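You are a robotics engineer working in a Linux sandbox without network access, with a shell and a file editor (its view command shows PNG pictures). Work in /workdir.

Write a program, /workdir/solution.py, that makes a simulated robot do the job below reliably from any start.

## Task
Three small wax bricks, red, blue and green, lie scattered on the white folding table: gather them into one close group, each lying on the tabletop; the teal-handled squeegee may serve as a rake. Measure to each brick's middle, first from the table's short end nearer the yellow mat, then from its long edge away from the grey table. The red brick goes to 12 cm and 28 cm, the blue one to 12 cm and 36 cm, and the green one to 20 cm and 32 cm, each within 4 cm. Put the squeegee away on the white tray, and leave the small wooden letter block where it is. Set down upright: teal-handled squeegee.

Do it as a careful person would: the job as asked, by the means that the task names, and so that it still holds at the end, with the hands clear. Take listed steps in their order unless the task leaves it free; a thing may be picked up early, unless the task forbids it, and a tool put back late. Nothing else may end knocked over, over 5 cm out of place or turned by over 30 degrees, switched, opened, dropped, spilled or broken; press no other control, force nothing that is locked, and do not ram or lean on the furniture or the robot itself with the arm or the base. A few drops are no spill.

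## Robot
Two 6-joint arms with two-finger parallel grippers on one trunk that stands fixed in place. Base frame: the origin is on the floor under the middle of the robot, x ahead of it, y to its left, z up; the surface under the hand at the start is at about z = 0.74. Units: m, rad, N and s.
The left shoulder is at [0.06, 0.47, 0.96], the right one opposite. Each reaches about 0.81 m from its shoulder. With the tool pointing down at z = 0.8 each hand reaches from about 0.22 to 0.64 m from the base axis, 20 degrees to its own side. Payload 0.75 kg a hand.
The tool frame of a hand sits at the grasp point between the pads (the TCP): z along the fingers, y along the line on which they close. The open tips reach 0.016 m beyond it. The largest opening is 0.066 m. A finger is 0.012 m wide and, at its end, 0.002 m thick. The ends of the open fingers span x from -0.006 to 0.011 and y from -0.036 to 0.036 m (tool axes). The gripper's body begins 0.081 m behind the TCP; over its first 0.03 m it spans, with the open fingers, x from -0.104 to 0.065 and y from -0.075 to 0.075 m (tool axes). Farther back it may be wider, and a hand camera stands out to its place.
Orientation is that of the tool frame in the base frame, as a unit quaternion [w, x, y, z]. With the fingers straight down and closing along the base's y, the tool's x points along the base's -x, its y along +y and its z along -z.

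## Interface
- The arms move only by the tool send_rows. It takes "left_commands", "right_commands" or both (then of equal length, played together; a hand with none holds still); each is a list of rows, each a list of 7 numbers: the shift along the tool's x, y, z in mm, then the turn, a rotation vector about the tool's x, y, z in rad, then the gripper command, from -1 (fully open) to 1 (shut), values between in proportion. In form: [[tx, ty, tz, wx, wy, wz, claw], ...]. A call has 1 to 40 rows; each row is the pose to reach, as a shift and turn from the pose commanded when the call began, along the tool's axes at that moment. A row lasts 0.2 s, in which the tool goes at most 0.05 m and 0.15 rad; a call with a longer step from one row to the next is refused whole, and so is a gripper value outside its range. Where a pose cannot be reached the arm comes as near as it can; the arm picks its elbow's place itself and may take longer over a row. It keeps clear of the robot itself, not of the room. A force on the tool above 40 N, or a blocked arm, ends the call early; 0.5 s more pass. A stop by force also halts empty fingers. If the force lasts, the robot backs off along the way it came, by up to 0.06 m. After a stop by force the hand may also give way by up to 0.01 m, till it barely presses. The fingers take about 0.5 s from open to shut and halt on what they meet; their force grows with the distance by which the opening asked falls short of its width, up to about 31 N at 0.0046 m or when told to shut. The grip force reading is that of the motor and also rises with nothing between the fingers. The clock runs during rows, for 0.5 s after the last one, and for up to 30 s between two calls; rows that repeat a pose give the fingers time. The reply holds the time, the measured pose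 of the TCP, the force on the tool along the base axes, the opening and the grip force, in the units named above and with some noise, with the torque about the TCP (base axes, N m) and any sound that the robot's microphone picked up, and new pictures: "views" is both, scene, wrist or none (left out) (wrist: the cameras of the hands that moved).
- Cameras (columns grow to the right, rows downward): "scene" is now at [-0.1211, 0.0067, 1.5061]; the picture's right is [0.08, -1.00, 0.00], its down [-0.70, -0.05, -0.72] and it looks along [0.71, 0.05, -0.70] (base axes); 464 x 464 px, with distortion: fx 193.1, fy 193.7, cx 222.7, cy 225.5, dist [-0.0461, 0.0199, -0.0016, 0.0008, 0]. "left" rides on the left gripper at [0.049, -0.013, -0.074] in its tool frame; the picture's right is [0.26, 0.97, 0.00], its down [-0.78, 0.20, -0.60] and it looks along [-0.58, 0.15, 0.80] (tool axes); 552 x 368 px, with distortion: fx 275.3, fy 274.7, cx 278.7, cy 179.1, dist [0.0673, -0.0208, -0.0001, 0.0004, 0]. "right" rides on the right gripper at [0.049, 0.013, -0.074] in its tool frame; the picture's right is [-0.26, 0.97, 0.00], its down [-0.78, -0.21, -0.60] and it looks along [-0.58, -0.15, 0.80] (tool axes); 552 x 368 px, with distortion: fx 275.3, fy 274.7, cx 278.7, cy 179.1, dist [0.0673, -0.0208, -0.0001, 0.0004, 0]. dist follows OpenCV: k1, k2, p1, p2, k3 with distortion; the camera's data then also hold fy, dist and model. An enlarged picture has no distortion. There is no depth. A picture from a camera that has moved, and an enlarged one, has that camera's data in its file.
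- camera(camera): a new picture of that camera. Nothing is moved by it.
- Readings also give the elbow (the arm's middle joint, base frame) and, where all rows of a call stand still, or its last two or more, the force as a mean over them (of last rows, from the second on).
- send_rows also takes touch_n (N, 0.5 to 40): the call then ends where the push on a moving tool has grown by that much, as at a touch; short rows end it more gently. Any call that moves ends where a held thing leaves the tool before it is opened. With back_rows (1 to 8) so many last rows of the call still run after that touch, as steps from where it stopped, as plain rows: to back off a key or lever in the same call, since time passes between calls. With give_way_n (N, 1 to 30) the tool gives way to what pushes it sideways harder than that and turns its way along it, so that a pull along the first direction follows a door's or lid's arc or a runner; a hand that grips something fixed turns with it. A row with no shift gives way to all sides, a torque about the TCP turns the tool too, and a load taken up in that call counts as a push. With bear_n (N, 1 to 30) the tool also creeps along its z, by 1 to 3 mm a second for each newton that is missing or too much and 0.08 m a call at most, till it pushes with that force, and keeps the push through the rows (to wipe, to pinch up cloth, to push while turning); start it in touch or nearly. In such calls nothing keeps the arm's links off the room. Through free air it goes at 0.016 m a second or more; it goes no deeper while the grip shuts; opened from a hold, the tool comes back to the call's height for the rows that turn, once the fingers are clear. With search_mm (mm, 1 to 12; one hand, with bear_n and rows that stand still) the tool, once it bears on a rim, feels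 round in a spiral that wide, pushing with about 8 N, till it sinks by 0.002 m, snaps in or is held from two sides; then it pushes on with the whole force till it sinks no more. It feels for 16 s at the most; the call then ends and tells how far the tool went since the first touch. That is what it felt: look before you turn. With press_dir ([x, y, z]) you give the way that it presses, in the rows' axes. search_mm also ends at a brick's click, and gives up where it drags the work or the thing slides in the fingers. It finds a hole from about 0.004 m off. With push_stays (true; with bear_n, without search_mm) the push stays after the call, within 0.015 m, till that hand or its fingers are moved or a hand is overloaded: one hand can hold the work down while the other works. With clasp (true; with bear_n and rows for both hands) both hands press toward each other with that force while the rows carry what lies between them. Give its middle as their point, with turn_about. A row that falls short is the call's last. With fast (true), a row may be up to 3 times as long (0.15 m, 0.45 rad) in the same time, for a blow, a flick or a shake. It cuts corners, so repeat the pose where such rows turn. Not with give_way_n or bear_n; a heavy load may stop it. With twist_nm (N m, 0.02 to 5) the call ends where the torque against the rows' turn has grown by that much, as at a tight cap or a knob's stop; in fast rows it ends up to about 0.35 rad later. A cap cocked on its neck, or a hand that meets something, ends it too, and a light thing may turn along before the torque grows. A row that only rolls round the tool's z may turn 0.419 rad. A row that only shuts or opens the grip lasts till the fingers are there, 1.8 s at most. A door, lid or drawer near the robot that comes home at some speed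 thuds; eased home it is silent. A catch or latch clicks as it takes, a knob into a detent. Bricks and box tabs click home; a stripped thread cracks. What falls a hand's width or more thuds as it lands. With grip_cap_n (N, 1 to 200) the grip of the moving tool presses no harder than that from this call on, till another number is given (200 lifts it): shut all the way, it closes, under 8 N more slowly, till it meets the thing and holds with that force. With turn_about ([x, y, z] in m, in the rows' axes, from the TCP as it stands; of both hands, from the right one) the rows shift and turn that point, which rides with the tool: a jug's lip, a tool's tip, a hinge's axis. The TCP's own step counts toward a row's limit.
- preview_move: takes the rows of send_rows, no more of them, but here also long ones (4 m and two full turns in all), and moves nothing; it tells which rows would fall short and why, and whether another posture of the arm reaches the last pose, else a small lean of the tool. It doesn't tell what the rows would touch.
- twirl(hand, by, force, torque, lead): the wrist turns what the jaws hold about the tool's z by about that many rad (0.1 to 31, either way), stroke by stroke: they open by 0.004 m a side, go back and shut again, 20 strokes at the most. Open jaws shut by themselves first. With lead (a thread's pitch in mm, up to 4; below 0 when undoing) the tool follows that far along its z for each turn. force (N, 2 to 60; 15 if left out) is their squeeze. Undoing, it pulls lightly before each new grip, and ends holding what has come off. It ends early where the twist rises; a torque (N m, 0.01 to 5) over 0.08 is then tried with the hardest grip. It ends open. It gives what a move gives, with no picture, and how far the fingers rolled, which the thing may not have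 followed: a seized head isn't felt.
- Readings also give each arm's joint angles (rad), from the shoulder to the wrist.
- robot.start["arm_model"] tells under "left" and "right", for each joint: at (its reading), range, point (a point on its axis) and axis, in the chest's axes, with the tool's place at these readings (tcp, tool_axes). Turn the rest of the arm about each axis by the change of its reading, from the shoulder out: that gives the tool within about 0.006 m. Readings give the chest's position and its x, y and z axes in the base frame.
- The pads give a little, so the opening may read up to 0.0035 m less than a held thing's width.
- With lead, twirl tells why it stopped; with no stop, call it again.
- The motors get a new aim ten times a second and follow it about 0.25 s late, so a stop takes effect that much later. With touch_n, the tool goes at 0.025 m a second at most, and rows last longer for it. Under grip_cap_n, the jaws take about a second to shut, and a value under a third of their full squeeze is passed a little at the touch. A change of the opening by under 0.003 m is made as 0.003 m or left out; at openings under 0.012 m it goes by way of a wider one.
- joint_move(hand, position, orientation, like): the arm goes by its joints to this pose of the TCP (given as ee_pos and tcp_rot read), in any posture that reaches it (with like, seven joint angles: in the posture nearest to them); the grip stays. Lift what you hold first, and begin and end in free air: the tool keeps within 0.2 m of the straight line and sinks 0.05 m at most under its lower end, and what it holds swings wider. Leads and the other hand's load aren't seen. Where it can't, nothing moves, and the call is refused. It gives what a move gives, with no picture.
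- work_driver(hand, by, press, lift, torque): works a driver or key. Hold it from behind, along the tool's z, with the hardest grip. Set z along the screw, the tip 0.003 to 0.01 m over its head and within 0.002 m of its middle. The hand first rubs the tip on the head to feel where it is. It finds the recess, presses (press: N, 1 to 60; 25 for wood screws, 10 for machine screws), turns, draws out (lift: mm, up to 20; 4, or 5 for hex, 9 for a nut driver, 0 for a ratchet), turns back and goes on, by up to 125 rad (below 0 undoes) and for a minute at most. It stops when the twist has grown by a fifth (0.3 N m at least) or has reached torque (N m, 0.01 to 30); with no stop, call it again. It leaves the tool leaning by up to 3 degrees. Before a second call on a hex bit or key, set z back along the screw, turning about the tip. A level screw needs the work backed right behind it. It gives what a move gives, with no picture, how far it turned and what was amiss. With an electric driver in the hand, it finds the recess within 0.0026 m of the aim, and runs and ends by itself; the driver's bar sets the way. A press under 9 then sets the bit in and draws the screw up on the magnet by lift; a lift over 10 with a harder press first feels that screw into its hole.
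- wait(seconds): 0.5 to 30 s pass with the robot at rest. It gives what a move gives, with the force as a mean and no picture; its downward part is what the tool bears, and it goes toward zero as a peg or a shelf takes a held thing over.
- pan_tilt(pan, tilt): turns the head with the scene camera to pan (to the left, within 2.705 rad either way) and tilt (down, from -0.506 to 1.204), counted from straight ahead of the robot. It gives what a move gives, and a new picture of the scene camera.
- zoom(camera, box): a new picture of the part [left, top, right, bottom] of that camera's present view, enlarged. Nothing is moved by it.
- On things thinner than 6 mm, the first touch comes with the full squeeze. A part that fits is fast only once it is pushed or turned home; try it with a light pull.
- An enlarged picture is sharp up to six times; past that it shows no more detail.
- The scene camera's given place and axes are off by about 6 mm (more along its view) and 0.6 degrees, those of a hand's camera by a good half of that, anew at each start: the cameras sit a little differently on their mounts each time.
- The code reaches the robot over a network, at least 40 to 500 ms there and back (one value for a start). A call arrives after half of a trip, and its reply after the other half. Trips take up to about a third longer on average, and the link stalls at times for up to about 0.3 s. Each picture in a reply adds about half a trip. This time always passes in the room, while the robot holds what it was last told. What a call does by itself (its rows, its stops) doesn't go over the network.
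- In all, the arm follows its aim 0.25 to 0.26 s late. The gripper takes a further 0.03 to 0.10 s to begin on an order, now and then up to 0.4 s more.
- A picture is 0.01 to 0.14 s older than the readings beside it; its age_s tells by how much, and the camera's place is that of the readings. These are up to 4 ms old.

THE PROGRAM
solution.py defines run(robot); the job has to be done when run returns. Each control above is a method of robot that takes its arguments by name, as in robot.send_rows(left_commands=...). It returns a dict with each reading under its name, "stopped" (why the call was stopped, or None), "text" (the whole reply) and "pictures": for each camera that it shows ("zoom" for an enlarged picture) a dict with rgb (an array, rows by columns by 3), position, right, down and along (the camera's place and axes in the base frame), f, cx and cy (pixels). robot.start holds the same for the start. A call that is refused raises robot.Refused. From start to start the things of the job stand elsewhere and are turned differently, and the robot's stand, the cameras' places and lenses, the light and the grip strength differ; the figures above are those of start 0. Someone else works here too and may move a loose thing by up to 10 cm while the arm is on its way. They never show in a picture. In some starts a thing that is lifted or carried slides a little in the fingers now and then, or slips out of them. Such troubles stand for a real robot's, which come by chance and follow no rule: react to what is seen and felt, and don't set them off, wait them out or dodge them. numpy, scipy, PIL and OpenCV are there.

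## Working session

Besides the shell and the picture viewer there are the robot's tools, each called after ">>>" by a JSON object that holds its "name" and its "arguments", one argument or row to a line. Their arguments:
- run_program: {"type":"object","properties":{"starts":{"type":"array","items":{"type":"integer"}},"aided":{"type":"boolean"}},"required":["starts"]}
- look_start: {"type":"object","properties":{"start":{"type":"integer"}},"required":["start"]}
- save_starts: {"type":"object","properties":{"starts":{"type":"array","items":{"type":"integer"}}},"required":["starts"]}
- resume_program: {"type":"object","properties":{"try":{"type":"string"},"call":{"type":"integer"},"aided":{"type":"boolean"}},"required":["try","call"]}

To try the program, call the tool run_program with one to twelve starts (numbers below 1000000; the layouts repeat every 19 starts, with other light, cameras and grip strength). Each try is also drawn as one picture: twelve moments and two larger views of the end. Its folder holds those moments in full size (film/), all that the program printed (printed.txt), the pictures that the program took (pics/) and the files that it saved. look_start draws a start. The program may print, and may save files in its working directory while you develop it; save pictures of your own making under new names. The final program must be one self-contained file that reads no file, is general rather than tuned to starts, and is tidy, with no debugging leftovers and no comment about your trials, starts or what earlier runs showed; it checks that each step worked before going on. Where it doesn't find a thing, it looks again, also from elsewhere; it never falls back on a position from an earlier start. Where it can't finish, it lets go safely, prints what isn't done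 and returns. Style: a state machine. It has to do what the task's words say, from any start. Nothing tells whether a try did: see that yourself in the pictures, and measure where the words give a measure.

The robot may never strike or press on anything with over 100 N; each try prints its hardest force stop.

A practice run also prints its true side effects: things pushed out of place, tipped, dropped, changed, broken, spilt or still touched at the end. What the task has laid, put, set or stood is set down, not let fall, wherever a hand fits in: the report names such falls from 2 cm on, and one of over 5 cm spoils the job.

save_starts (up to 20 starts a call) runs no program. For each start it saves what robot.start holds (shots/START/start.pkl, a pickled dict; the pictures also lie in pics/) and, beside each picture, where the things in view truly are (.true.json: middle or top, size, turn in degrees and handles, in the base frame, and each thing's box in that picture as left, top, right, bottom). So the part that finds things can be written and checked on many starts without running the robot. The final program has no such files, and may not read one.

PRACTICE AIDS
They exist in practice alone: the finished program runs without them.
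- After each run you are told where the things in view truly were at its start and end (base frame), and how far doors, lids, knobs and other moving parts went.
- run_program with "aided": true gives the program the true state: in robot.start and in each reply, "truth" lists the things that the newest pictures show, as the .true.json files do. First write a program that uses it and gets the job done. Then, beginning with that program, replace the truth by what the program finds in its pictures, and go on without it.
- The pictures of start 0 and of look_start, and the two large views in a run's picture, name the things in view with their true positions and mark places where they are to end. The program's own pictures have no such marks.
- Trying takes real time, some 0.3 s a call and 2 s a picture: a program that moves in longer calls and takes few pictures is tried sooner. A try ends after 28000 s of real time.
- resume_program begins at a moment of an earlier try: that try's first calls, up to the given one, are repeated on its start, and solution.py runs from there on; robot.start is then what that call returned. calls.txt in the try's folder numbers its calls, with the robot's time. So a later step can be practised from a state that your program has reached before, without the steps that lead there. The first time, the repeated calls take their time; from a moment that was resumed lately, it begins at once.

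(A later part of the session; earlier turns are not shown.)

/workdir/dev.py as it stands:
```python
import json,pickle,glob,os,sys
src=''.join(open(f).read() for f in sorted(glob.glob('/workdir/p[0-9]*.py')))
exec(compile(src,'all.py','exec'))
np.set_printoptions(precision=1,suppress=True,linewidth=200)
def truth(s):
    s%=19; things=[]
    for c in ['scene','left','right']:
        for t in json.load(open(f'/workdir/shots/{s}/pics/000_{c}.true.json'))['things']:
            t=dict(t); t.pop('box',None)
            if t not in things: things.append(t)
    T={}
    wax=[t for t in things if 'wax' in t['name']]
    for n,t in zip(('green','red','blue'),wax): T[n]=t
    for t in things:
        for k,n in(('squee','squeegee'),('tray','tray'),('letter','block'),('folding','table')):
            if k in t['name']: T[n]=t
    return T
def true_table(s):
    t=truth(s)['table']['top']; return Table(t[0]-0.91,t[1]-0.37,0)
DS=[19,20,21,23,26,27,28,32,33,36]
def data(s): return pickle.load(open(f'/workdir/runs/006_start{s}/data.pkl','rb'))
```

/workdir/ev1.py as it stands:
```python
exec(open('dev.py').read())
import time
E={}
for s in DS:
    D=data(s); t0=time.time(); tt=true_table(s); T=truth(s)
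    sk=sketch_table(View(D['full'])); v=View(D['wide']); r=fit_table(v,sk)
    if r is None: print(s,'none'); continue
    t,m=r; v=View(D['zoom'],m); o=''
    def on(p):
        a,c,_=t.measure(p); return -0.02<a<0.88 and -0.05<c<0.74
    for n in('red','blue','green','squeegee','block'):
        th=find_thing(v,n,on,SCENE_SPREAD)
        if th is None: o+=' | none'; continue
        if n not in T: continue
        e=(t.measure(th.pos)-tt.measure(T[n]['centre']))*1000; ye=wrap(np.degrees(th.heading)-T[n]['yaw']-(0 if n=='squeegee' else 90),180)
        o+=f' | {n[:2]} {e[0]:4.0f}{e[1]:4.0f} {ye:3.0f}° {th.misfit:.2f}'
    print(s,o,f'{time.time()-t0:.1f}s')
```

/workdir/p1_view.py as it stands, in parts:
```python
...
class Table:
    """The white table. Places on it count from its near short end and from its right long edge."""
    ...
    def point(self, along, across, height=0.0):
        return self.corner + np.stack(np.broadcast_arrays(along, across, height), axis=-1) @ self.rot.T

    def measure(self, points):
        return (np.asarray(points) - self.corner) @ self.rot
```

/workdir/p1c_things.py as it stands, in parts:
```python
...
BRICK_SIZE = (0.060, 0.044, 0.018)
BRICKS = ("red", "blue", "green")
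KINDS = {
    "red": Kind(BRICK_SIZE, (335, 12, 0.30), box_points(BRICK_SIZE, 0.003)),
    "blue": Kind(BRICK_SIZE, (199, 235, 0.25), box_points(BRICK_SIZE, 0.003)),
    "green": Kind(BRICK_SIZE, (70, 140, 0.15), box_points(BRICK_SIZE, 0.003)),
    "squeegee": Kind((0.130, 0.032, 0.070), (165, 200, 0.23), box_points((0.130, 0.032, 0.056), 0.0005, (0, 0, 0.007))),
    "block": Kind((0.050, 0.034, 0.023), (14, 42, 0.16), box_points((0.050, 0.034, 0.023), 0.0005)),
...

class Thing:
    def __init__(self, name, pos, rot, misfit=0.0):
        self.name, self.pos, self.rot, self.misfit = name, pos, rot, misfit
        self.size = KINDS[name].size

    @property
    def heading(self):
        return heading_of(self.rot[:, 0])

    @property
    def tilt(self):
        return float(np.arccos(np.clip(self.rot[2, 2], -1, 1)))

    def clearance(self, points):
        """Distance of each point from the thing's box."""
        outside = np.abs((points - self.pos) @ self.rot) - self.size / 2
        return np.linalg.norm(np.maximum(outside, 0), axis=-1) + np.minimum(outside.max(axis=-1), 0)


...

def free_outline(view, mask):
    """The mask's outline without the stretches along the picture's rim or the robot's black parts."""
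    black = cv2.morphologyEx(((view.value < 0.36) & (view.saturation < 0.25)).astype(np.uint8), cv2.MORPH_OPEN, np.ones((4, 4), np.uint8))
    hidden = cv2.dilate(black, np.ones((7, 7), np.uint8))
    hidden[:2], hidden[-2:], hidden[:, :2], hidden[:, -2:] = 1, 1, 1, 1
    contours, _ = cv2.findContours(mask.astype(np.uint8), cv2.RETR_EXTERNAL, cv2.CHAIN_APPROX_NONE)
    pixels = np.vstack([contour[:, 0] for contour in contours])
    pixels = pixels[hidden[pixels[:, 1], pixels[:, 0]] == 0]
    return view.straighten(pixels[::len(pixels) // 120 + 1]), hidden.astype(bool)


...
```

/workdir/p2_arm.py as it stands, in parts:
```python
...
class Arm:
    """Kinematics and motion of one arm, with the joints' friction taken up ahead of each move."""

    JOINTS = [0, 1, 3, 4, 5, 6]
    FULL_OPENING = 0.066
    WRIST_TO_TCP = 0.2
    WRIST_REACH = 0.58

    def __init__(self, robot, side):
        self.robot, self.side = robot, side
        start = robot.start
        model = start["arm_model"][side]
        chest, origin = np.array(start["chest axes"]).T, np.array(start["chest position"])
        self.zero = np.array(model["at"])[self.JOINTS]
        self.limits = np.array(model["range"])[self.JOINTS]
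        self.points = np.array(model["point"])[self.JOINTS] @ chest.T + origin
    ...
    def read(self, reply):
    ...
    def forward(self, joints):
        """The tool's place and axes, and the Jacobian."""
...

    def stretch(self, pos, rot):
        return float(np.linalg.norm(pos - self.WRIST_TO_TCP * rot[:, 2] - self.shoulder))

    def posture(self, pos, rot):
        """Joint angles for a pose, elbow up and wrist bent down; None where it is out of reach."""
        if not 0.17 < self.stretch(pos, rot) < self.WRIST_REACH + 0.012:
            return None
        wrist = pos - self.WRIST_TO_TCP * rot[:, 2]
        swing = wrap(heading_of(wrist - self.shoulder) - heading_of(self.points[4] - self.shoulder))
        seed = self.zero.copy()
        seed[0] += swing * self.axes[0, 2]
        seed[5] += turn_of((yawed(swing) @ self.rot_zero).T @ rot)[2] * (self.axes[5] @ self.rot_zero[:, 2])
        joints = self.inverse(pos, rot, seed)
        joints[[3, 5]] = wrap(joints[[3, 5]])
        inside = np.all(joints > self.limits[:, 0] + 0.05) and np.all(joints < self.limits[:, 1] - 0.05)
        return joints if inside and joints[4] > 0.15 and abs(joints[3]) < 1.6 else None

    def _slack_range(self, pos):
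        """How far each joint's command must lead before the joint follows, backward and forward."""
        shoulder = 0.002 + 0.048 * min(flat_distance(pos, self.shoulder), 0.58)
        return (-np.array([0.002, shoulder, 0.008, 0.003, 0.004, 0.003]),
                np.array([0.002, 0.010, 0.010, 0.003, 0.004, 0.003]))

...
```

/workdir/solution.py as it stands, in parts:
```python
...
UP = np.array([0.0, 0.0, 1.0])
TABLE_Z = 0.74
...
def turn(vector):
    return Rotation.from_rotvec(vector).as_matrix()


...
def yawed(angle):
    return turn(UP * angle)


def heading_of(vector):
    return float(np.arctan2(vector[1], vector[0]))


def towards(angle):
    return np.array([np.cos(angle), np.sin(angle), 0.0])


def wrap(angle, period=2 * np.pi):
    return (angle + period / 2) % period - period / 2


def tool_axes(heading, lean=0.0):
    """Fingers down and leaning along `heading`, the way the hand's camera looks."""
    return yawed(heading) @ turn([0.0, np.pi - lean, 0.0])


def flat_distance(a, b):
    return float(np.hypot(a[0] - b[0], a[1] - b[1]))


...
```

```bash
cd /workdir
python3 - <<'E'
s=open('p1c_things.py').read()
s=s.replace('''class Thing:
    def __init__(self, name, pos, rot, misfit=0.0):
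        self.name, self.pos, self.rot, self.misfit = name, pos, rot, misfit
        self.size = KINDS[name].size
''','''class Thing:
    def __init__(self, name, pos, rot, misfit=0.0, size=None):
        self.name, self.pos, self.rot, self.misfit = name, pos, rot, misfit
        self.size = KINDS[name].size if size is None else np.array(size)
''')
s=s.replace('''def free_outline(view, mask):
    """The mask's outline without the stretches along the picture's rim or the robot's black parts."""''','''def free_outline(view, mask):
    """The mask's outline without the stretches along the picture's rim or the robot's black parts."""''')
open('p1c_things.py','w').write(s)

s=open('p2_arm.py').read()
a=s.index('    def stretch(self'); b=s.index('    def posture(self')
s=s[:a]+'''    def stretch(self, pos, rot):
        return np.linalg.norm(pos - self.WRIST_TO_TCP * rot[..., 2] - self.shoulder, axis=-1)

    def at_ease(self, pos, rot):
        """For a stack of poses: which lie well inside the reach and the wrist's range."""
        span = pos - self.WRIST_TO_TCP * rot[:, :, 2] - self.shoulder
        stretch, bearing = np.linalg.norm(span, axis=1), np.arctan2(span[:, 1], span[:, 0])
        pitch = np.arcsin(span[:, 2] / stretch) - np.arccos(np.minimum(stretch / self.ARM_LENGTH, 1))
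        forearm = np.column_stack([np.cos(pitch) * np.cos(bearing), np.cos(pitch) * np.sin(bearing), np.sin(pitch)])
        bend = np.arccos(np.clip((forearm * rot[:, :, 2]).sum(axis=1), -1, 1))
        roll = np.abs(wrap(np.arctan2(-rot[:, 1, 0], -rot[:, 0, 0]) - bearing))
        leaning = rot[:, 2, 2] > -0.99
        steep_enough = np.where(leaning, np.arcsin(rot[:, 2, 2]) < pitch - 0.3, True)
        return (stretch > 0.19) & (stretch < self.WRIST_REACH) & (bend < 2.0) & steep_enough & (roll < np.where(leaning, 2.0, 2.75))

    def drawn_in(self, pos, rot):
        """`pos`, shifted towards the shoulder as far as is needed to keep the arm bent."""
        span = pos - self.WRIST_TO_TCP * rot[:, 2] - self.shoulder
        excess = np.hypot(*span[:2]) - np.sqrt((self.WRIST_REACH - 0.005) ** 2 - span[2] ** 2)
        return pos - max(excess, 0.0) * towards(heading_of(span))

'''+s[b:]
s=s.replace("    WRIST_REACH = 0.58\n","    ARM_LENGTH = 0.606\n    WRIST_REACH = 0.578\n")
s=s.replace("if not 0.17 < self.stretch(pos, rot) < self.WRIST_REACH + 0.012:","if not 0.15 < self.stretch(pos, rot) < self.WRIST_REACH + 0.017:")
open('p2_arm.py','w').write(s)
E
cat > p3_plan.py <<'E'


# ------------------------------------------------------------------ planning

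GOALS = {"red": (0.12, 0.28), "blue": (0.12, 0.36), "green": (0.20, 0.32)}
TRAY_FLOOR = 0.015
PAD = np.array([0.0025, 0.0, 0.008])
TIP = np.array([0.0025, 0.0, 0.016])
HALF_TURN = yawed(np.pi)


def hand_points(opening):
    """Points on the fingers, the camera, the gripper's body and the wrist, in the tool's frame."""
    fingers = [(x, side * y, 0.016 - d) for d in (0, 0.01, 0.02, 0.035, 0.05, 0.07) for side in (-1, 1)
               for x in (-0.006 - 0.2 * d, 0.011 + 0.2 * d) for y in (opening / 2, opening / 2 + 0.003 + 0.45 * d)]
    camera = [(x, y, -0.062) for x in (0.04, 0.06) for y in (-0.022, 0.022)]
    body = [(x, y, -0.081) for x in np.linspace(-0.104, 0.065, 7) for y in np.linspace(-0.075, 0.075, 6)]
    wrist = [(*(0.05 * towards(a)[:2]), z) for a in np.arange(6) * np.pi / 3 for z in (-0.15, -0.21)]
    return np.array(fingers + camera + body + wrist)


OPEN_HAND, SHUT_HAND = hand_points(Arm.FULL_OPENING), hand_points(0.0)


def hull_points(name):
    """Points round the lower and the upper rim of a thing."""
    size = KINDS[name].size
    return np.array([(x, y, z) for x in np.linspace(-0.5, 0.5, int(size[0] / 0.02) + 2)
                     for y in (-0.5, 0, 0.5) for z in (-0.5, 0.5)]) * size


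def clearance(points, pos, rot, obstacles):
    """For a stack of poses: the least distance from `points`, which ride with the pose, to an obstacle."""
    placed = pos[:, None] + points @ rot.transpose(0, 2, 1)
    return np.min([thing.clearance(placed).min(axis=1) for thing in obstacles], axis=0)


def crowding(gap):
    return np.where(gap > 0.005, 150 * np.maximum(0.025 - gap, 0), np.inf)


class Grip:
    """An arm's hold across a thing's short side, the fingers leaning along its long side."""

    def __init__(self, arm, name, lean):
        self.arm, self.name, self.lean = arm, name, lean
        height = 0.043 if name == "squeegee" else 0.003 + 0.008 * np.cos(lean) + 0.0085 * np.sin(lean)
        self.rot = tool_axes(0.0, lean)
        self.pos = (height - KINDS[name].size[2] / 2) * UP - self.rot @ PAD

    def tool(self, pos, rot):
        return pos + rot @ self.pos, rot @ self.rot

    def costs(self, pos, rot, obstacles):
        """How awkward this grip is for each of a stack of the thing's poses; infinite where it won't do."""
        pos, rot = self.tool(pos, rot)
        costs = np.full(len(pos), np.inf)
        fine = self.arm.at_ease(pos, rot)
        if fine.any():
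            pos, rot = pos[fine], rot[fine]
            gap = np.min([clearance(OPEN_HAND, pos - back * rot[:, :, 2], rot, obstacles) for back in (0, 0.04)], axis=0)
            costs[fine] = crowding(gap) + 35 * np.maximum(self.arm.stretch(pos, rot) - 0.55, 0) + 1.5 * self.lean ** 2
        return costs


class Poses:
    """Poses in which a thing might be set down, each with a cost."""

    def __init__(self, name, places, headings, costs, obstacles):
        self.pos = np.repeat(np.array(places), len(headings), axis=0)
        self.rot = np.tile(turn(np.outer(headings, UP)), (len(places), 1, 1))
        self.costs = np.ravel(costs) + crowding(clearance(hull_points(name), self.pos, self.rot, obstacles) - 0.004)

    def costs_for(self, grip, obstacles, flipped=False):
        costs, fine = self.costs.copy(), np.isfinite(self.costs)
        costs[fine] += grip.costs(self.pos[fine], self.rot[fine] @ HALF_TURN if flipped else self.rot[fine], obstacles)
        return costs


class Carry:
    """A plan: take `thing` with `grip` and set it down as `target`."""

    def __init__(self, grip, thing, target, final):
        self.grip, self.thing, self.target, self.final = grip, thing, target, final
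        self.arm = grip.arm


class Draw:
    """A plan: press on a brick with the shut fingers and slide it over the table by `shift`."""

    def __init__(self, arm, thing, rot, offset, shift):
        self.arm, self.thing, self.rot, self.offset, self.shift = arm, thing, rot, offset, shift

    def tool(self, pos):
        """The tool's place at which the fingertips' lower edge meets the top of the brick at `pos`."""
        edge = TIP + [0.0085 * (self.rot[2, 2] > -0.99), 0, 0]
        return pos + self.offset + BRICK_SIZE[2] / 2 * UP - self.rot @ edge


class Planner:
    def __init__(self, arms, table, things):
        self.arms, self.table, self.things = arms, table, things
        self.fixtures = [
            Thing("jars", table.point(0.72, Table.WIDTH + 0.265, 0.085), table.rot, size=(1.0, 0.5, 0.18)),
            Thing("robot's plate", np.array([-0.135, 0.0, 0.79]), np.eye(3), size=(0.6, 1.4, 0.09)),
        ]

    def obstacles(self, *without):
        return self.fixtures + [thing for name, thing in self.things.items() if name not in without]

    def over_tray(self, pos):
        tray = self.things.get("tray")
        return tray is not None and tray.clearance(np.r_[pos[:2], tray.pos[2]]) < 0

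    def goal(self, name):
        if name in GOALS:
            return self.table.point(*GOALS[name], BRICK_SIZE[2] / 2)
        return np.r_[self.things["tray"].pos[:2], TABLE_Z + TRAY_FLOOR + KINDS[name].size[2] / 2]

    def grips(self, name):
        leans = (0, 12, 24, 34) if name == "squeegee" else (0, 15, 25, 35, 43)
        return [Grip(arm, name, np.radians(lean)) for arm in self.arms for lean in leans]

    def goal_poses(self, name):
        if name == "squeegee":
            askew = np.radians([-33, -20, 0, 20, 33])
            headings = self.things["tray"].heading + np.r_[askew, askew + np.pi]
            return Poses(name, [self.goal(name)], headings, [0, 0.5, 0.8, 0.5, 0] * 2, self.obstacles(name, "tray"))
        shifts = [np.zeros(3)] + [radius * towards(a) for radius in (0.01, 0.02) for a in np.arange(8) * np.pi / 4]
        headings = heading_of(self.table.rot[:, 0]) + np.arange(24) * np.pi / 12
        costs = np.add.outer(150 * np.linalg.norm(shifts, axis=1), 0.1 * np.abs(np.sin(2 * headings)))
        return Poses(name, self.goal(name) + shifts, headings, costs, self.obstacles(name))

    def free_poses(self, name, places, costs):
        """Poses on the tabletop that leave the other things and their goals free."""
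        size = KINDS[name].size
        measures = self.table.measure(places)
        inside = np.minimum(measures[:, 0], Table.WIDTH / 2 - np.abs(measures[:, 1] - Table.WIDTH / 2)) > size[0] / 2 + 0.015
        goals = [Thing(other, self.goal(other), np.eye(3), size=(0.06, 0.06, 0.018)) for other in BRICKS if other != name
                 and not (other in self.things and flat_distance(self.things[other].pos, self.goal(other)) < 0.04)]
        headings = np.arange(18) * np.pi / 9
        return Poses(name, places[inside], headings, np.repeat(costs[inside], len(headings)), self.obstacles(name) + goals)

    def pick(self, grip):
        """The cost of taking the thing with this grip, and its pose turned the way that suits."""
        thing = self.things[grip.name]
        rots = np.array([thing.rot, thing.rot @ HALF_TURN])
        obstacles = self.obstacles(grip.name, "tray" if self.over_tray(thing.pos) else None)
        costs = grip.costs(np.array([thing.pos] * 2), rots, obstacles)
        costs += 0.1 * (1 - rots[:, :, 0] @ towards(heading_of(thing.pos - grip.arm.shoulder)))
        return costs.min(), Thing(grip.name, thing.pos, rots[costs.argmin()])

    def place(self, grip, poses, rot, extra=0.0):
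        """The cheapest of `poses` for a thing now turned as `rot`: its cost and the thing set down there."""
        costs = poses.costs_for(grip, self.obstacles(grip.name)) + extra + 0.2 * (1 - poses.rot[:, :, 0] @ rot[:, 0])
        best = costs.argmin()
        return costs[best], Thing(grip.name, poses.pos[best], poses.rot[best])

    def best_carry(self, name, poses, final, extra=0.0):
        best, plan = np.inf, None
        for grip in self.grips(name):
            cost, thing = self.pick(grip)
            if cost < best:
                more, target = self.place(grip, poses, thing.rot, extra)
                if cost + more < best:
                    best, plan = cost + more, Carry(grip, thing, target, final)
        return plan

    def can_pick(self, name):
        return any(np.isfinite(self.pick(grip)[0]) for grip in self.grips(name))

    def can_place(self, name):
        goals = self.goal_poses(name)
        return any(np.isfinite(goals.costs_for(grip, self.obstacles(name))).any() for grip in self.grips(name))

    def carry(self, name):
        """Straight to the goal, else to a place from which another grip gets it there."""
        goals, obstacles = self.goal_poses(name), self.obstacles(name)
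        plan = self.best_carry(name, goals, True)
        if plan or not self.can_pick(name):
            return plan
        thing, goal = self.things[name], self.goal(name)
        places = np.array([[x, y, TABLE_Z + thing.size[2] / 2] for x in np.arange(0.26, 0.57, 0.025) for y in np.arange(-0.2, 0.21, 0.025)])
        spots = self.free_poses(name, places, np.linalg.norm(places - thing.pos, axis=1) + np.linalg.norm(places - goal, axis=1))
        onward = np.full(len(spots.costs), np.inf)
        for grip in self.grips(name):
            last = goals.costs_for(grip, obstacles).min()
            if np.isfinite(last):
                for flipped in (False, True):
                    onward = np.minimum(onward, last + spots.costs_for(grip, obstacles, flipped))
        return self.best_carry(name, spots, False, onward)

    def aside(self, name, away_from):
        """A carry that only takes a thing out of the way."""
        thing = self.things[name]
        places = np.array([[x, y, TABLE_Z + thing.size[2] / 2] for x in np.arange(0.26, 0.6, 0.04) for y in np.arange(-0.44, 0.45, 0.04)])
        places = places[np.linalg.norm(places - away_from, axis=1) > 0.2]
        return self.best_carry(name, self.free_poses(name, places, 3 * np.linalg.norm(places - thing.pos, axis=1)), False)

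    def draw(self, name):
        """Slide a brick that no grip can take to where one can."""
        thing, obstacles = self.things[name], self.obstacles(name)
        shifts = np.array([length * towards(a) for length in np.arange(0.04, 0.25, 0.02) for a in np.arange(24) * np.pi / 12])
        ends = thing.pos + shifts
        reach = np.min([np.linalg.norm((ends - arm.shoulder)[:, :2], axis=1) for arm in self.arms], axis=0)
        slides = (shifts[:, None] * np.linspace(0.15, 1, 8)[:, None]).reshape(-1, 3)
        gaps = clearance(hull_points(name), thing.pos + slides, np.tile(thing.rot, (len(slides), 1, 1)), obstacles).reshape(len(shifts), -1)
        now = clearance(hull_points(name), thing.pos[None], thing.rot[None], obstacles)[0]
        measures = self.table.measure(ends)
        inside = np.minimum(measures[:, 0], Table.WIDTH / 2 - np.abs(measures[:, 1] - Table.WIDTH / 2)) > 0.05
        costs = (crowding(gaps.min(axis=1) + max(0.01 - now, 0)) + 0.5 * crowding(gaps[:, -1] - 0.01) + 40 * np.maximum(reach - 0.555, 0)
                 + 5 * np.linalg.norm(shifts, axis=1) + np.linalg.norm(ends - self.goal(name), axis=1) + np.where(inside, 0, np.inf))
        best, plan = np.inf, None
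        for arm in self.arms:
            bearing = heading_of(thing.pos - arm.shoulder)
            for lean, swing, inward in [(lean, swing, inward) for lean in np.radians([0, 20, 35, 43, 50, 56])
                                        for swing in np.radians([0, -15, 15, -35, 35]) for inward in (0.0, 0.012)]:
                trial = Draw(arm, thing, tool_axes(bearing + swing, lean), -inward * towards(bearing), None)
                start = trial.tool(thing.pos)
                awkward = 35 * max(arm.stretch(start, trial.rot) - 0.55, 0) + 1.5 * lean ** 2 + 60 * inward + 0.3 * abs(swing)
                if not arm.at_ease(start[None], trial.rot[None])[0]:
                    continue
                for index in np.argsort(costs)[:25]:
                    if costs[index] + awkward >= best:
                        break
                    way = np.vstack([start + np.outer(np.linspace(0, 1, 8), shifts[index]), start - 0.05 * trial.rot[:, 2]])
                    rots = np.tile(trial.rot, (len(way), 1, 1))
                    cost = costs[index] + awkward + 0.5 * crowding(clearance(SHUT_HAND, way, rots, obstacles).min())
                    if cost < best and arm.at_ease(way, rots).all():
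                        best, plan = cost, Draw(arm, thing, trial.rot, trial.offset, shifts[index])
        return plan

    def route(self, grip, start, end):
        """Tool poses by which a held thing goes from `start` to over `end`: low, and clear of the other things."""
        arm, obstacles = grip.arm, self.obstacles(grip.name)
        points = np.vstack([hand_points(KINDS[grip.name].size[1]), (hull_points(grip.name) - grip.pos) @ grip.rot])
        postures = [arm.posture(*pose) for pose in (start, end)]
        if any(joints is None for joints in postures):
            return None
        shares = np.linspace(0, 1, 25)
        rots = np.array([arm.forward(postures[0] + share * (postures[1] - postures[0]))[1] for share in shares])
        sideways = towards(heading_of(end[0] - start[0]) + np.pi / 2)
        best, poses = -np.inf, None
        for lift in (0.03, 0.045, 0.07, 0.1, 0.13):
            first, last = (arm.drawn_in(pos + lift * UP, rot) for pos, rot in (start, end))
            for detour in (0.0, 0.04, -0.04, 0.08, -0.08, 0.13, -0.13):
                middle = arm.drawn_in((first + last) / 2 + detour * sideways, rots[12])
                middle[2] = max(first[2], last[2])
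                way = np.vstack([np.linspace(first, middle, 13), np.linspace(middle, last, 13)[1:]])
                measures = self.table.measure(middle)
                if arm.stretch(way, rots).min() < 0.2 or not (measures[0] > 0.04 and 0.04 < measures[1] < Table.WIDTH - 0.04):
                    continue
                gap = clearance(points, way, rots, obstacles)
                worth = min(gap.min(), 0.016) + 0.1 * min(gap[3:-3].min(), 0.03) - 0.03 * lift - 0.005 * abs(detour)
                if worth > best:
                    best, poses = worth, [(first, start[1]), (middle, rots[12]), (last, end[1])]
        return poses
E
cat > evplan.py <<'E'
exec(open('dev.py').read())
import time
class R: pass
def world(s):
    T=truth(s); th={}
    for n,t in T.items():
        if n=='table': continue
        th[n]=Thing(n,np.array(t['centre']),yawed(np.radians(t['yaw']+(0 if n=='squeegee' else 90))))
    r=R(); r.start=pickle.load(open(f'shots/{s}/start.pkl','rb'))
    return Planner([Arm(r,'left'),Arm(r,'right')],true_table(s),th)
if __name__=='__main__':
  for s in range(19):
    P=world(s); o=f'{s:2d}'; t0=time.time()
    for n in BRICKS+('squeegee',):
        o+=f' |{n[0]}:'
        for k in range(4):
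            p=P.carry(n)
            if p is None:
                d=P.draw(n) if n in BRICKS and not P.can_pick(n) else None
                if d is None: o+=' NONE'; break
                o+=f' draw{d.arm.side[0]}{np.degrees(np.arccos(-d.rot[2,2])):.0f}/{np.linalg.norm(d.shift)*100:.0f}'
                P.things[n]=Thing(n,d.thing.pos+d.shift,d.thing.rot); continue
            rt=P.route(p.grip,p.grip.tool(p.thing.pos,p.thing.rot),p.grip.tool(p.target.pos,p.target.rot))
            o+=f' {p.arm.side[0].upper()}{np.degrees(p.grip.lean):.0f}'+(f'^{(rt[0][0][2]-p.grip.tool(p.thing.pos,p.thing.rot)[0][2])*100:.0f}' if rt else '^NOROUTE')
            if p.final and flat_distance(p.target.pos,P.goal(n))>0.001: o+=f'(off{flat_distance(p.target.pos,P.goal(n))*100:.0f})'
            P.things[n]=p.target
            if p.final: break
    print(o,f'{time.time()-t0:.0f}s')
E
python3 evplan.py
```

```text
 0 |r: R0^3 |b: L25^3 |g: R43^3 R0^3 |s: R0^5 L0^3 2s
 1 |r: drawr20/4 R15^3 |b: L15^5(off1) |g: L35^3(off1) |s: R24^3 L12^5 1s
 2 |r: R25^5 |b: drawl35/22 R0^3 |g: drawr35/14 R15^3 |s: R12^5 L12^5 1s
 3 |r: R15^3 |b: R15^3 |g: drawr35/18 R25^3 |s: R12^5 L12^5 1s
 4 |r: R15^3 |b: NONE |g: drawr35/22 L15^3 |s: R0^3 L24^5 1s
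 5 |r: R15^3 |b: R35^3(off2) |g: drawr20/10 R0^3 |s: R12^5 L12^5 1s
 6 |r: R0^3 |b: L35^3 |g: R15^3 |s: R0^5 L0^5 1s
 7 |r: R0^3 |b: L35^3(off1) |g: drawr35/16 drawr20/4 R0^3 |s: R0^5 L0^5 1s
 8 |r: R15^3 |b: L35^5 |g: NONE |s: R0^3 R24^5 1s
 9 |r: R0^10 |b: drawl35/24 R15^3 |g: drawr35/10 R25^3 |s: R24^5 L12^5 1s
10 |r: R15^3 |b: L43^3(off1) |g: NONE |s: R0^3 L24^5 1s
11 |r: R15^3 |b: L25^3(off1) |g: R15^3 |s: R0^5 L0^5 1s
12 |r: R0^3 |b: drawr43/16 L25^3 |g: R15^3 |s: R12^5 L0^5 1s
13 |r: R15^3 |b: drawl20/8 L25^5 |g: R43^3 R0^3 |s: R0^5 L12^5 1s
14 |r: drawr20/14 R15^10 |b: drawl35/12 L15^3 |g: R0^3(off2) |s: R24^5 L0^5 1s
15 |r: R15^3 |b: L25^5 |g: R25^3 |s: R12^5 0s
16 |r: R15^3 |b: L25^3 |g: drawl43/12 R15^3 |s: R0^5 L0^5 1s
17 |r: R15^3 |b: L25^3 |g: R35^3 |s: R0^5 L0^3 1s
18 |r: R0^3 |b: drawl35/22 R0^3 |g: R35^3 R0^3 |s: R0^3 R24^5 2sall.py:420: RuntimeWarning: invalid value encountered in arcsin
```

```bash
cd /workdir && ls && cat p0_head.py p1_view.py p1b_table.py
```

```text
camerr.py
col.py
dev.py
ev1.py
evplan.py
explore_tail.py
jm.py
jm2.py
kin.py
mk.py
mont.py
my
p0_head.py
p1_view.py
p1b_table.py
p1c_things.py
p1d_tray.py
p2_arm.py
p3_plan.py
pics
reach.py
runs
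shots
solution.py
start0
t_data.py
t_move.py
tab.py
import cv2
import numpy as np
from scipy.optimize import least_squares
from scipy.spatial.transform import Rotation

UP = np.array([0.0, 0.0, 1.0])
TABLE_Z = 0.74


# ------------------------------------------------------------------ geometry

def turn(vector):
    return Rotation.from_rotvec(vector).as_matrix()


def turn_of(matrix):
    return Rotation.from_matrix(matrix).as_rotvec()


def yawed(angle):
    return turn(UP * angle)


def heading_of(vector):
    return float(np.arctan2(vector[1], vector[0]))


def towards(angle):
    return np.array([np.cos(angle), np.sin(angle), 0.0])


def wrap(angle, period=2 * np.pi):
    return (angle + period / 2) % period - period / 2


def tool_axes(heading, lean=0.0):
    """Fingers down and leaning along `heading`, the way the hand's camera looks."""
    return yawed(heading) @ turn([0.0, np.pi - lean, 0.0])


def flat_distance(a, b):
    return float(np.hypot(a[0] - b[0], a[1] - b[1]))


# -------------------------------------------------------------------- vision

class View:
    """A picture with its camera; `mend` is a correction (shift, turn in its own axes) of the camera's pose."""

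    def __init__(self, picture, mend=None):
        self.given_pos = np.array(picture["position"], float)
        self.given_rot = Rotation.from_matrix(np.column_stack([picture["right"], picture["down"], picture["along"]])).as_matrix()
        self.correct(np.zeros(6) if mend is None else mend)
        self.focal = np.array([picture["f"], picture.get("fy", picture["f"])], float)
        self.centre = np.array([picture["cx"], picture["cy"]], float)
        self.dist = np.array(picture.get("dist", np.zeros(5)), float)
        rgb = cv2.GaussianBlur(picture["rgb"].astype(np.float32), (0, 0), 0.6)
        self.size = np.array(rgb.shape[1::-1])
        some = rgb[::4, ::4].reshape(-1, 3)
        pale = some[np.ptp(some, axis=1) < 0.25 * some.max(axis=1) + 1]
        light = pale.mean(axis=1)
        self.rgb = rgb / np.median(pale[light >= np.percentile(light, 75)], axis=0).astype(np.float32)
        self.hue, self.saturation, self.value = cv2.split(cv2.cvtColor(self.rgb, cv2.COLOR_RGB2HSV))
        self.grey = self.rgb.mean(axis=2)

    def correct(self, mend):
        self.pos = self.given_pos + mend[:3]
        self.rot = self.given_rot @ turn(mend[3:])

    def project(self, points):
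        local = (np.asarray(points) - self.pos) @ self.rot
        flat = local[..., :2] / np.maximum(local[..., 2:], 1e-3)
        square = np.minimum((flat ** 2).sum(axis=-1, keepdims=True), 3.0)
        return flat * (1 + self.dist[0] * square + self.dist[1] * square ** 2) * self.focal + self.centre

    def straighten(self, pixels):
        """Pixels as they would lie without distortion, counted from the picture's centre."""
        flat = seen = (np.asarray(pixels, float) - self.centre) / self.focal
        for _ in range(5):
            square = (flat ** 2).sum(axis=-1, keepdims=True)
            flat = seen / (1 + self.dist[0] * square + self.dist[1] * square ** 2)
        return flat * self.focal

    def on_plane(self, pixels, height):
        flat = self.straighten(pixels) / self.focal
        rays = np.concatenate([flat, np.ones_like(flat[..., :1])], axis=-1) @ self.rot.T
        return self.pos + rays * (height - self.pos[2]) / np.minimum(rays[..., 2:], -1e-3)

    def sample(self, layer, points):
        """The layer's values at a grid of points in the room; nan outside the picture."""
        pixels = self.project(points).astype(np.float32)
        return cv2.remap(layer.astype(np.float32), pixels[..., 0], pixels[..., 1], cv2.INTER_LINEAR,
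                         borderMode=cv2.BORDER_CONSTANT, borderValue=np.nan)

    def coloured(self, colour):
        low, high, saturation = colour
        return ((self.hue - low) % 360 < (high - low) % 360) & (self.saturation > saturation) & (self.value > 0.14)

    def box_round(self, points):
        pixels = self.project(points)
        return [int(v) for v in np.clip(np.r_[pixels.min(axis=0), pixels.max(axis=0)], 0, np.tile(self.size - 1, 2))]


class Table:
    """The white table. Places on it count from its near short end and from its right long edge."""

    LENGTH, WIDTH = 1.80, 0.74

    def __init__(self, x, y, yaw):
        self.corner, self.rot = np.array([x, y, TABLE_Z]), yawed(yaw)

    def point(self, along, across, height=0.0):
        return self.corner + np.stack(np.broadcast_arrays(along, across, height), axis=-1) @ self.rot.T

    def measure(self, points):
        return (np.asarray(points) - self.corner) @ self.rot


def sketch_table(view):
    """The table's place to a few centimetres: a bright band of its width that ends at a darker wall."""
    ahead, across = np.meshgrid(np.arange(0.45, 1.7, 0.02), np.arange(-1.0, 1.0, 0.005), indexing="ij")
    gap, best = int(Table.WIDTH / 0.005), (0.0, 0.0, 0.0)
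    for yaw in np.radians(np.arange(-10, 10.1, 1.0)):
        grey = np.nan_to_num(view.sample(view.grey, Table(0, 0, yaw).point(ahead, across)))
        rise = np.clip(grey[:, 6:] - grey[:, :-6], -0.15, 0.15).mean(axis=0)
        score = np.minimum(rise[:-gap], -rise[gap:]) + 0.25 * (rise[:-gap] - rise[gap:])
        best = max(best, (score.max(), across[0, 3 + score.argmax()], yaw))
    strength, right, yaw = best
    frame = Table(0, 0, yaw)
    ahead, across = np.meshgrid(np.arange(1.6, 2.6, 0.01), right + np.linspace(0.1, 0.64, 30), indexing="ij")
    grey = view.sample(view.grey, frame.point(ahead, across))
    fall = np.median(np.nan_to_num(grey[:-6] - grey[6:]), axis=1)
    if strength < 0.04 or fall.max() < 0.03:
        return None
    return Table(*frame.point(ahead[3 + fall.argmax(), 0] - Table.LENGTH, right)[:2], yaw)


def table_marks(view, table, reach):
    """Pixels on the table's edges and on its fold, each with the table coordinate (axis, value) it should have."""
    steps = np.linspace(-reach, reach, 61)
    sides, ends = np.arange(0.12, 1.72, 0.05), np.arange(0.08, 0.68, 0.03)
    marks = []
    for axis, value, outward, stations in ((1, 0.0, -1, sides), (1, Table.WIDTH, 1, sides), (0, 0.0, -1, ends),
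                                           (0, Table.LENGTH, 1, ends), (0, Table.LENGTH / 2, 0, ends)):
        for station in stations:
            grid = np.meshgrid(value + steps * (outward or 1) * (1 + (value > 1)), station + np.linspace(-0.015, 0.015, 7))
            points = table.point(*(grid if axis == 0 else grid[::-1]))
            grey = view.sample(view.grey, points).mean(axis=0)
            if not np.isfinite(grey).all() or grey[:8].mean() < 0.65 or (axis == 0 and grey.min() < 0.4):
                continue
            if outward:
                edge = np.r_[0, 0, grey[:-4] - grey[4:], 0, 0]
                first = int(np.argmax(edge > 0.5 * edge.max()))
                index = first + int(edge[first:first + 8].argmax())
            else:
                edge = np.median(grey) - grey
                index = int(edge.argmax())
            if edge[index] > 0.025 and 2 < index < 58:
                marks.append((*view.project(points[3, index]), axis, value))
    return np.array(marks).reshape(-1, 4)


def fit_table(view, table):
    """The table's place and the scene camera's correction that make its outline true to size; None if they can't."""
    state = np.r_[table.corner[:2], heading_of(table.rot[:, 0]), np.zeros(6)]
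    spread = np.r_[np.inf, np.inf, 0.01, [0.007] * 3, [0.01] * 3]

    def errors(state):
        view.correct(state[3:])
        places = Table(*state[:3]).measure(view.on_plane(marks[:, :2], TABLE_Z))
        axis = marks[:, 2].astype(int)
        blur = np.where(axis == 0, 0.004 + 0.004 * marks[:, 3], 0.003)
        return np.r_[(places[np.arange(len(marks)), axis] - marks[:, 3]) / blur, state / spread]

    for reach in (0.06, 0.03, 0.02):
        marks = table_marks(view, Table(*state[:3]), reach)
        if len(marks) < 40:
            return None
        state = least_squares(errors, state, loss="cauchy", x_scale=0.01).x
        good = marks[np.abs(errors(state)[:len(marks)]) < 2]
    counts = [np.sum((good[:, 2] == 1) & (good[:, 3] == edge)) for edge in (0.0, Table.WIDTH)] + [np.sum(good[:, 2] == 0)]
    return (Table(*state[:3]), state[3:]) if min(counts) >= 12 else None
```

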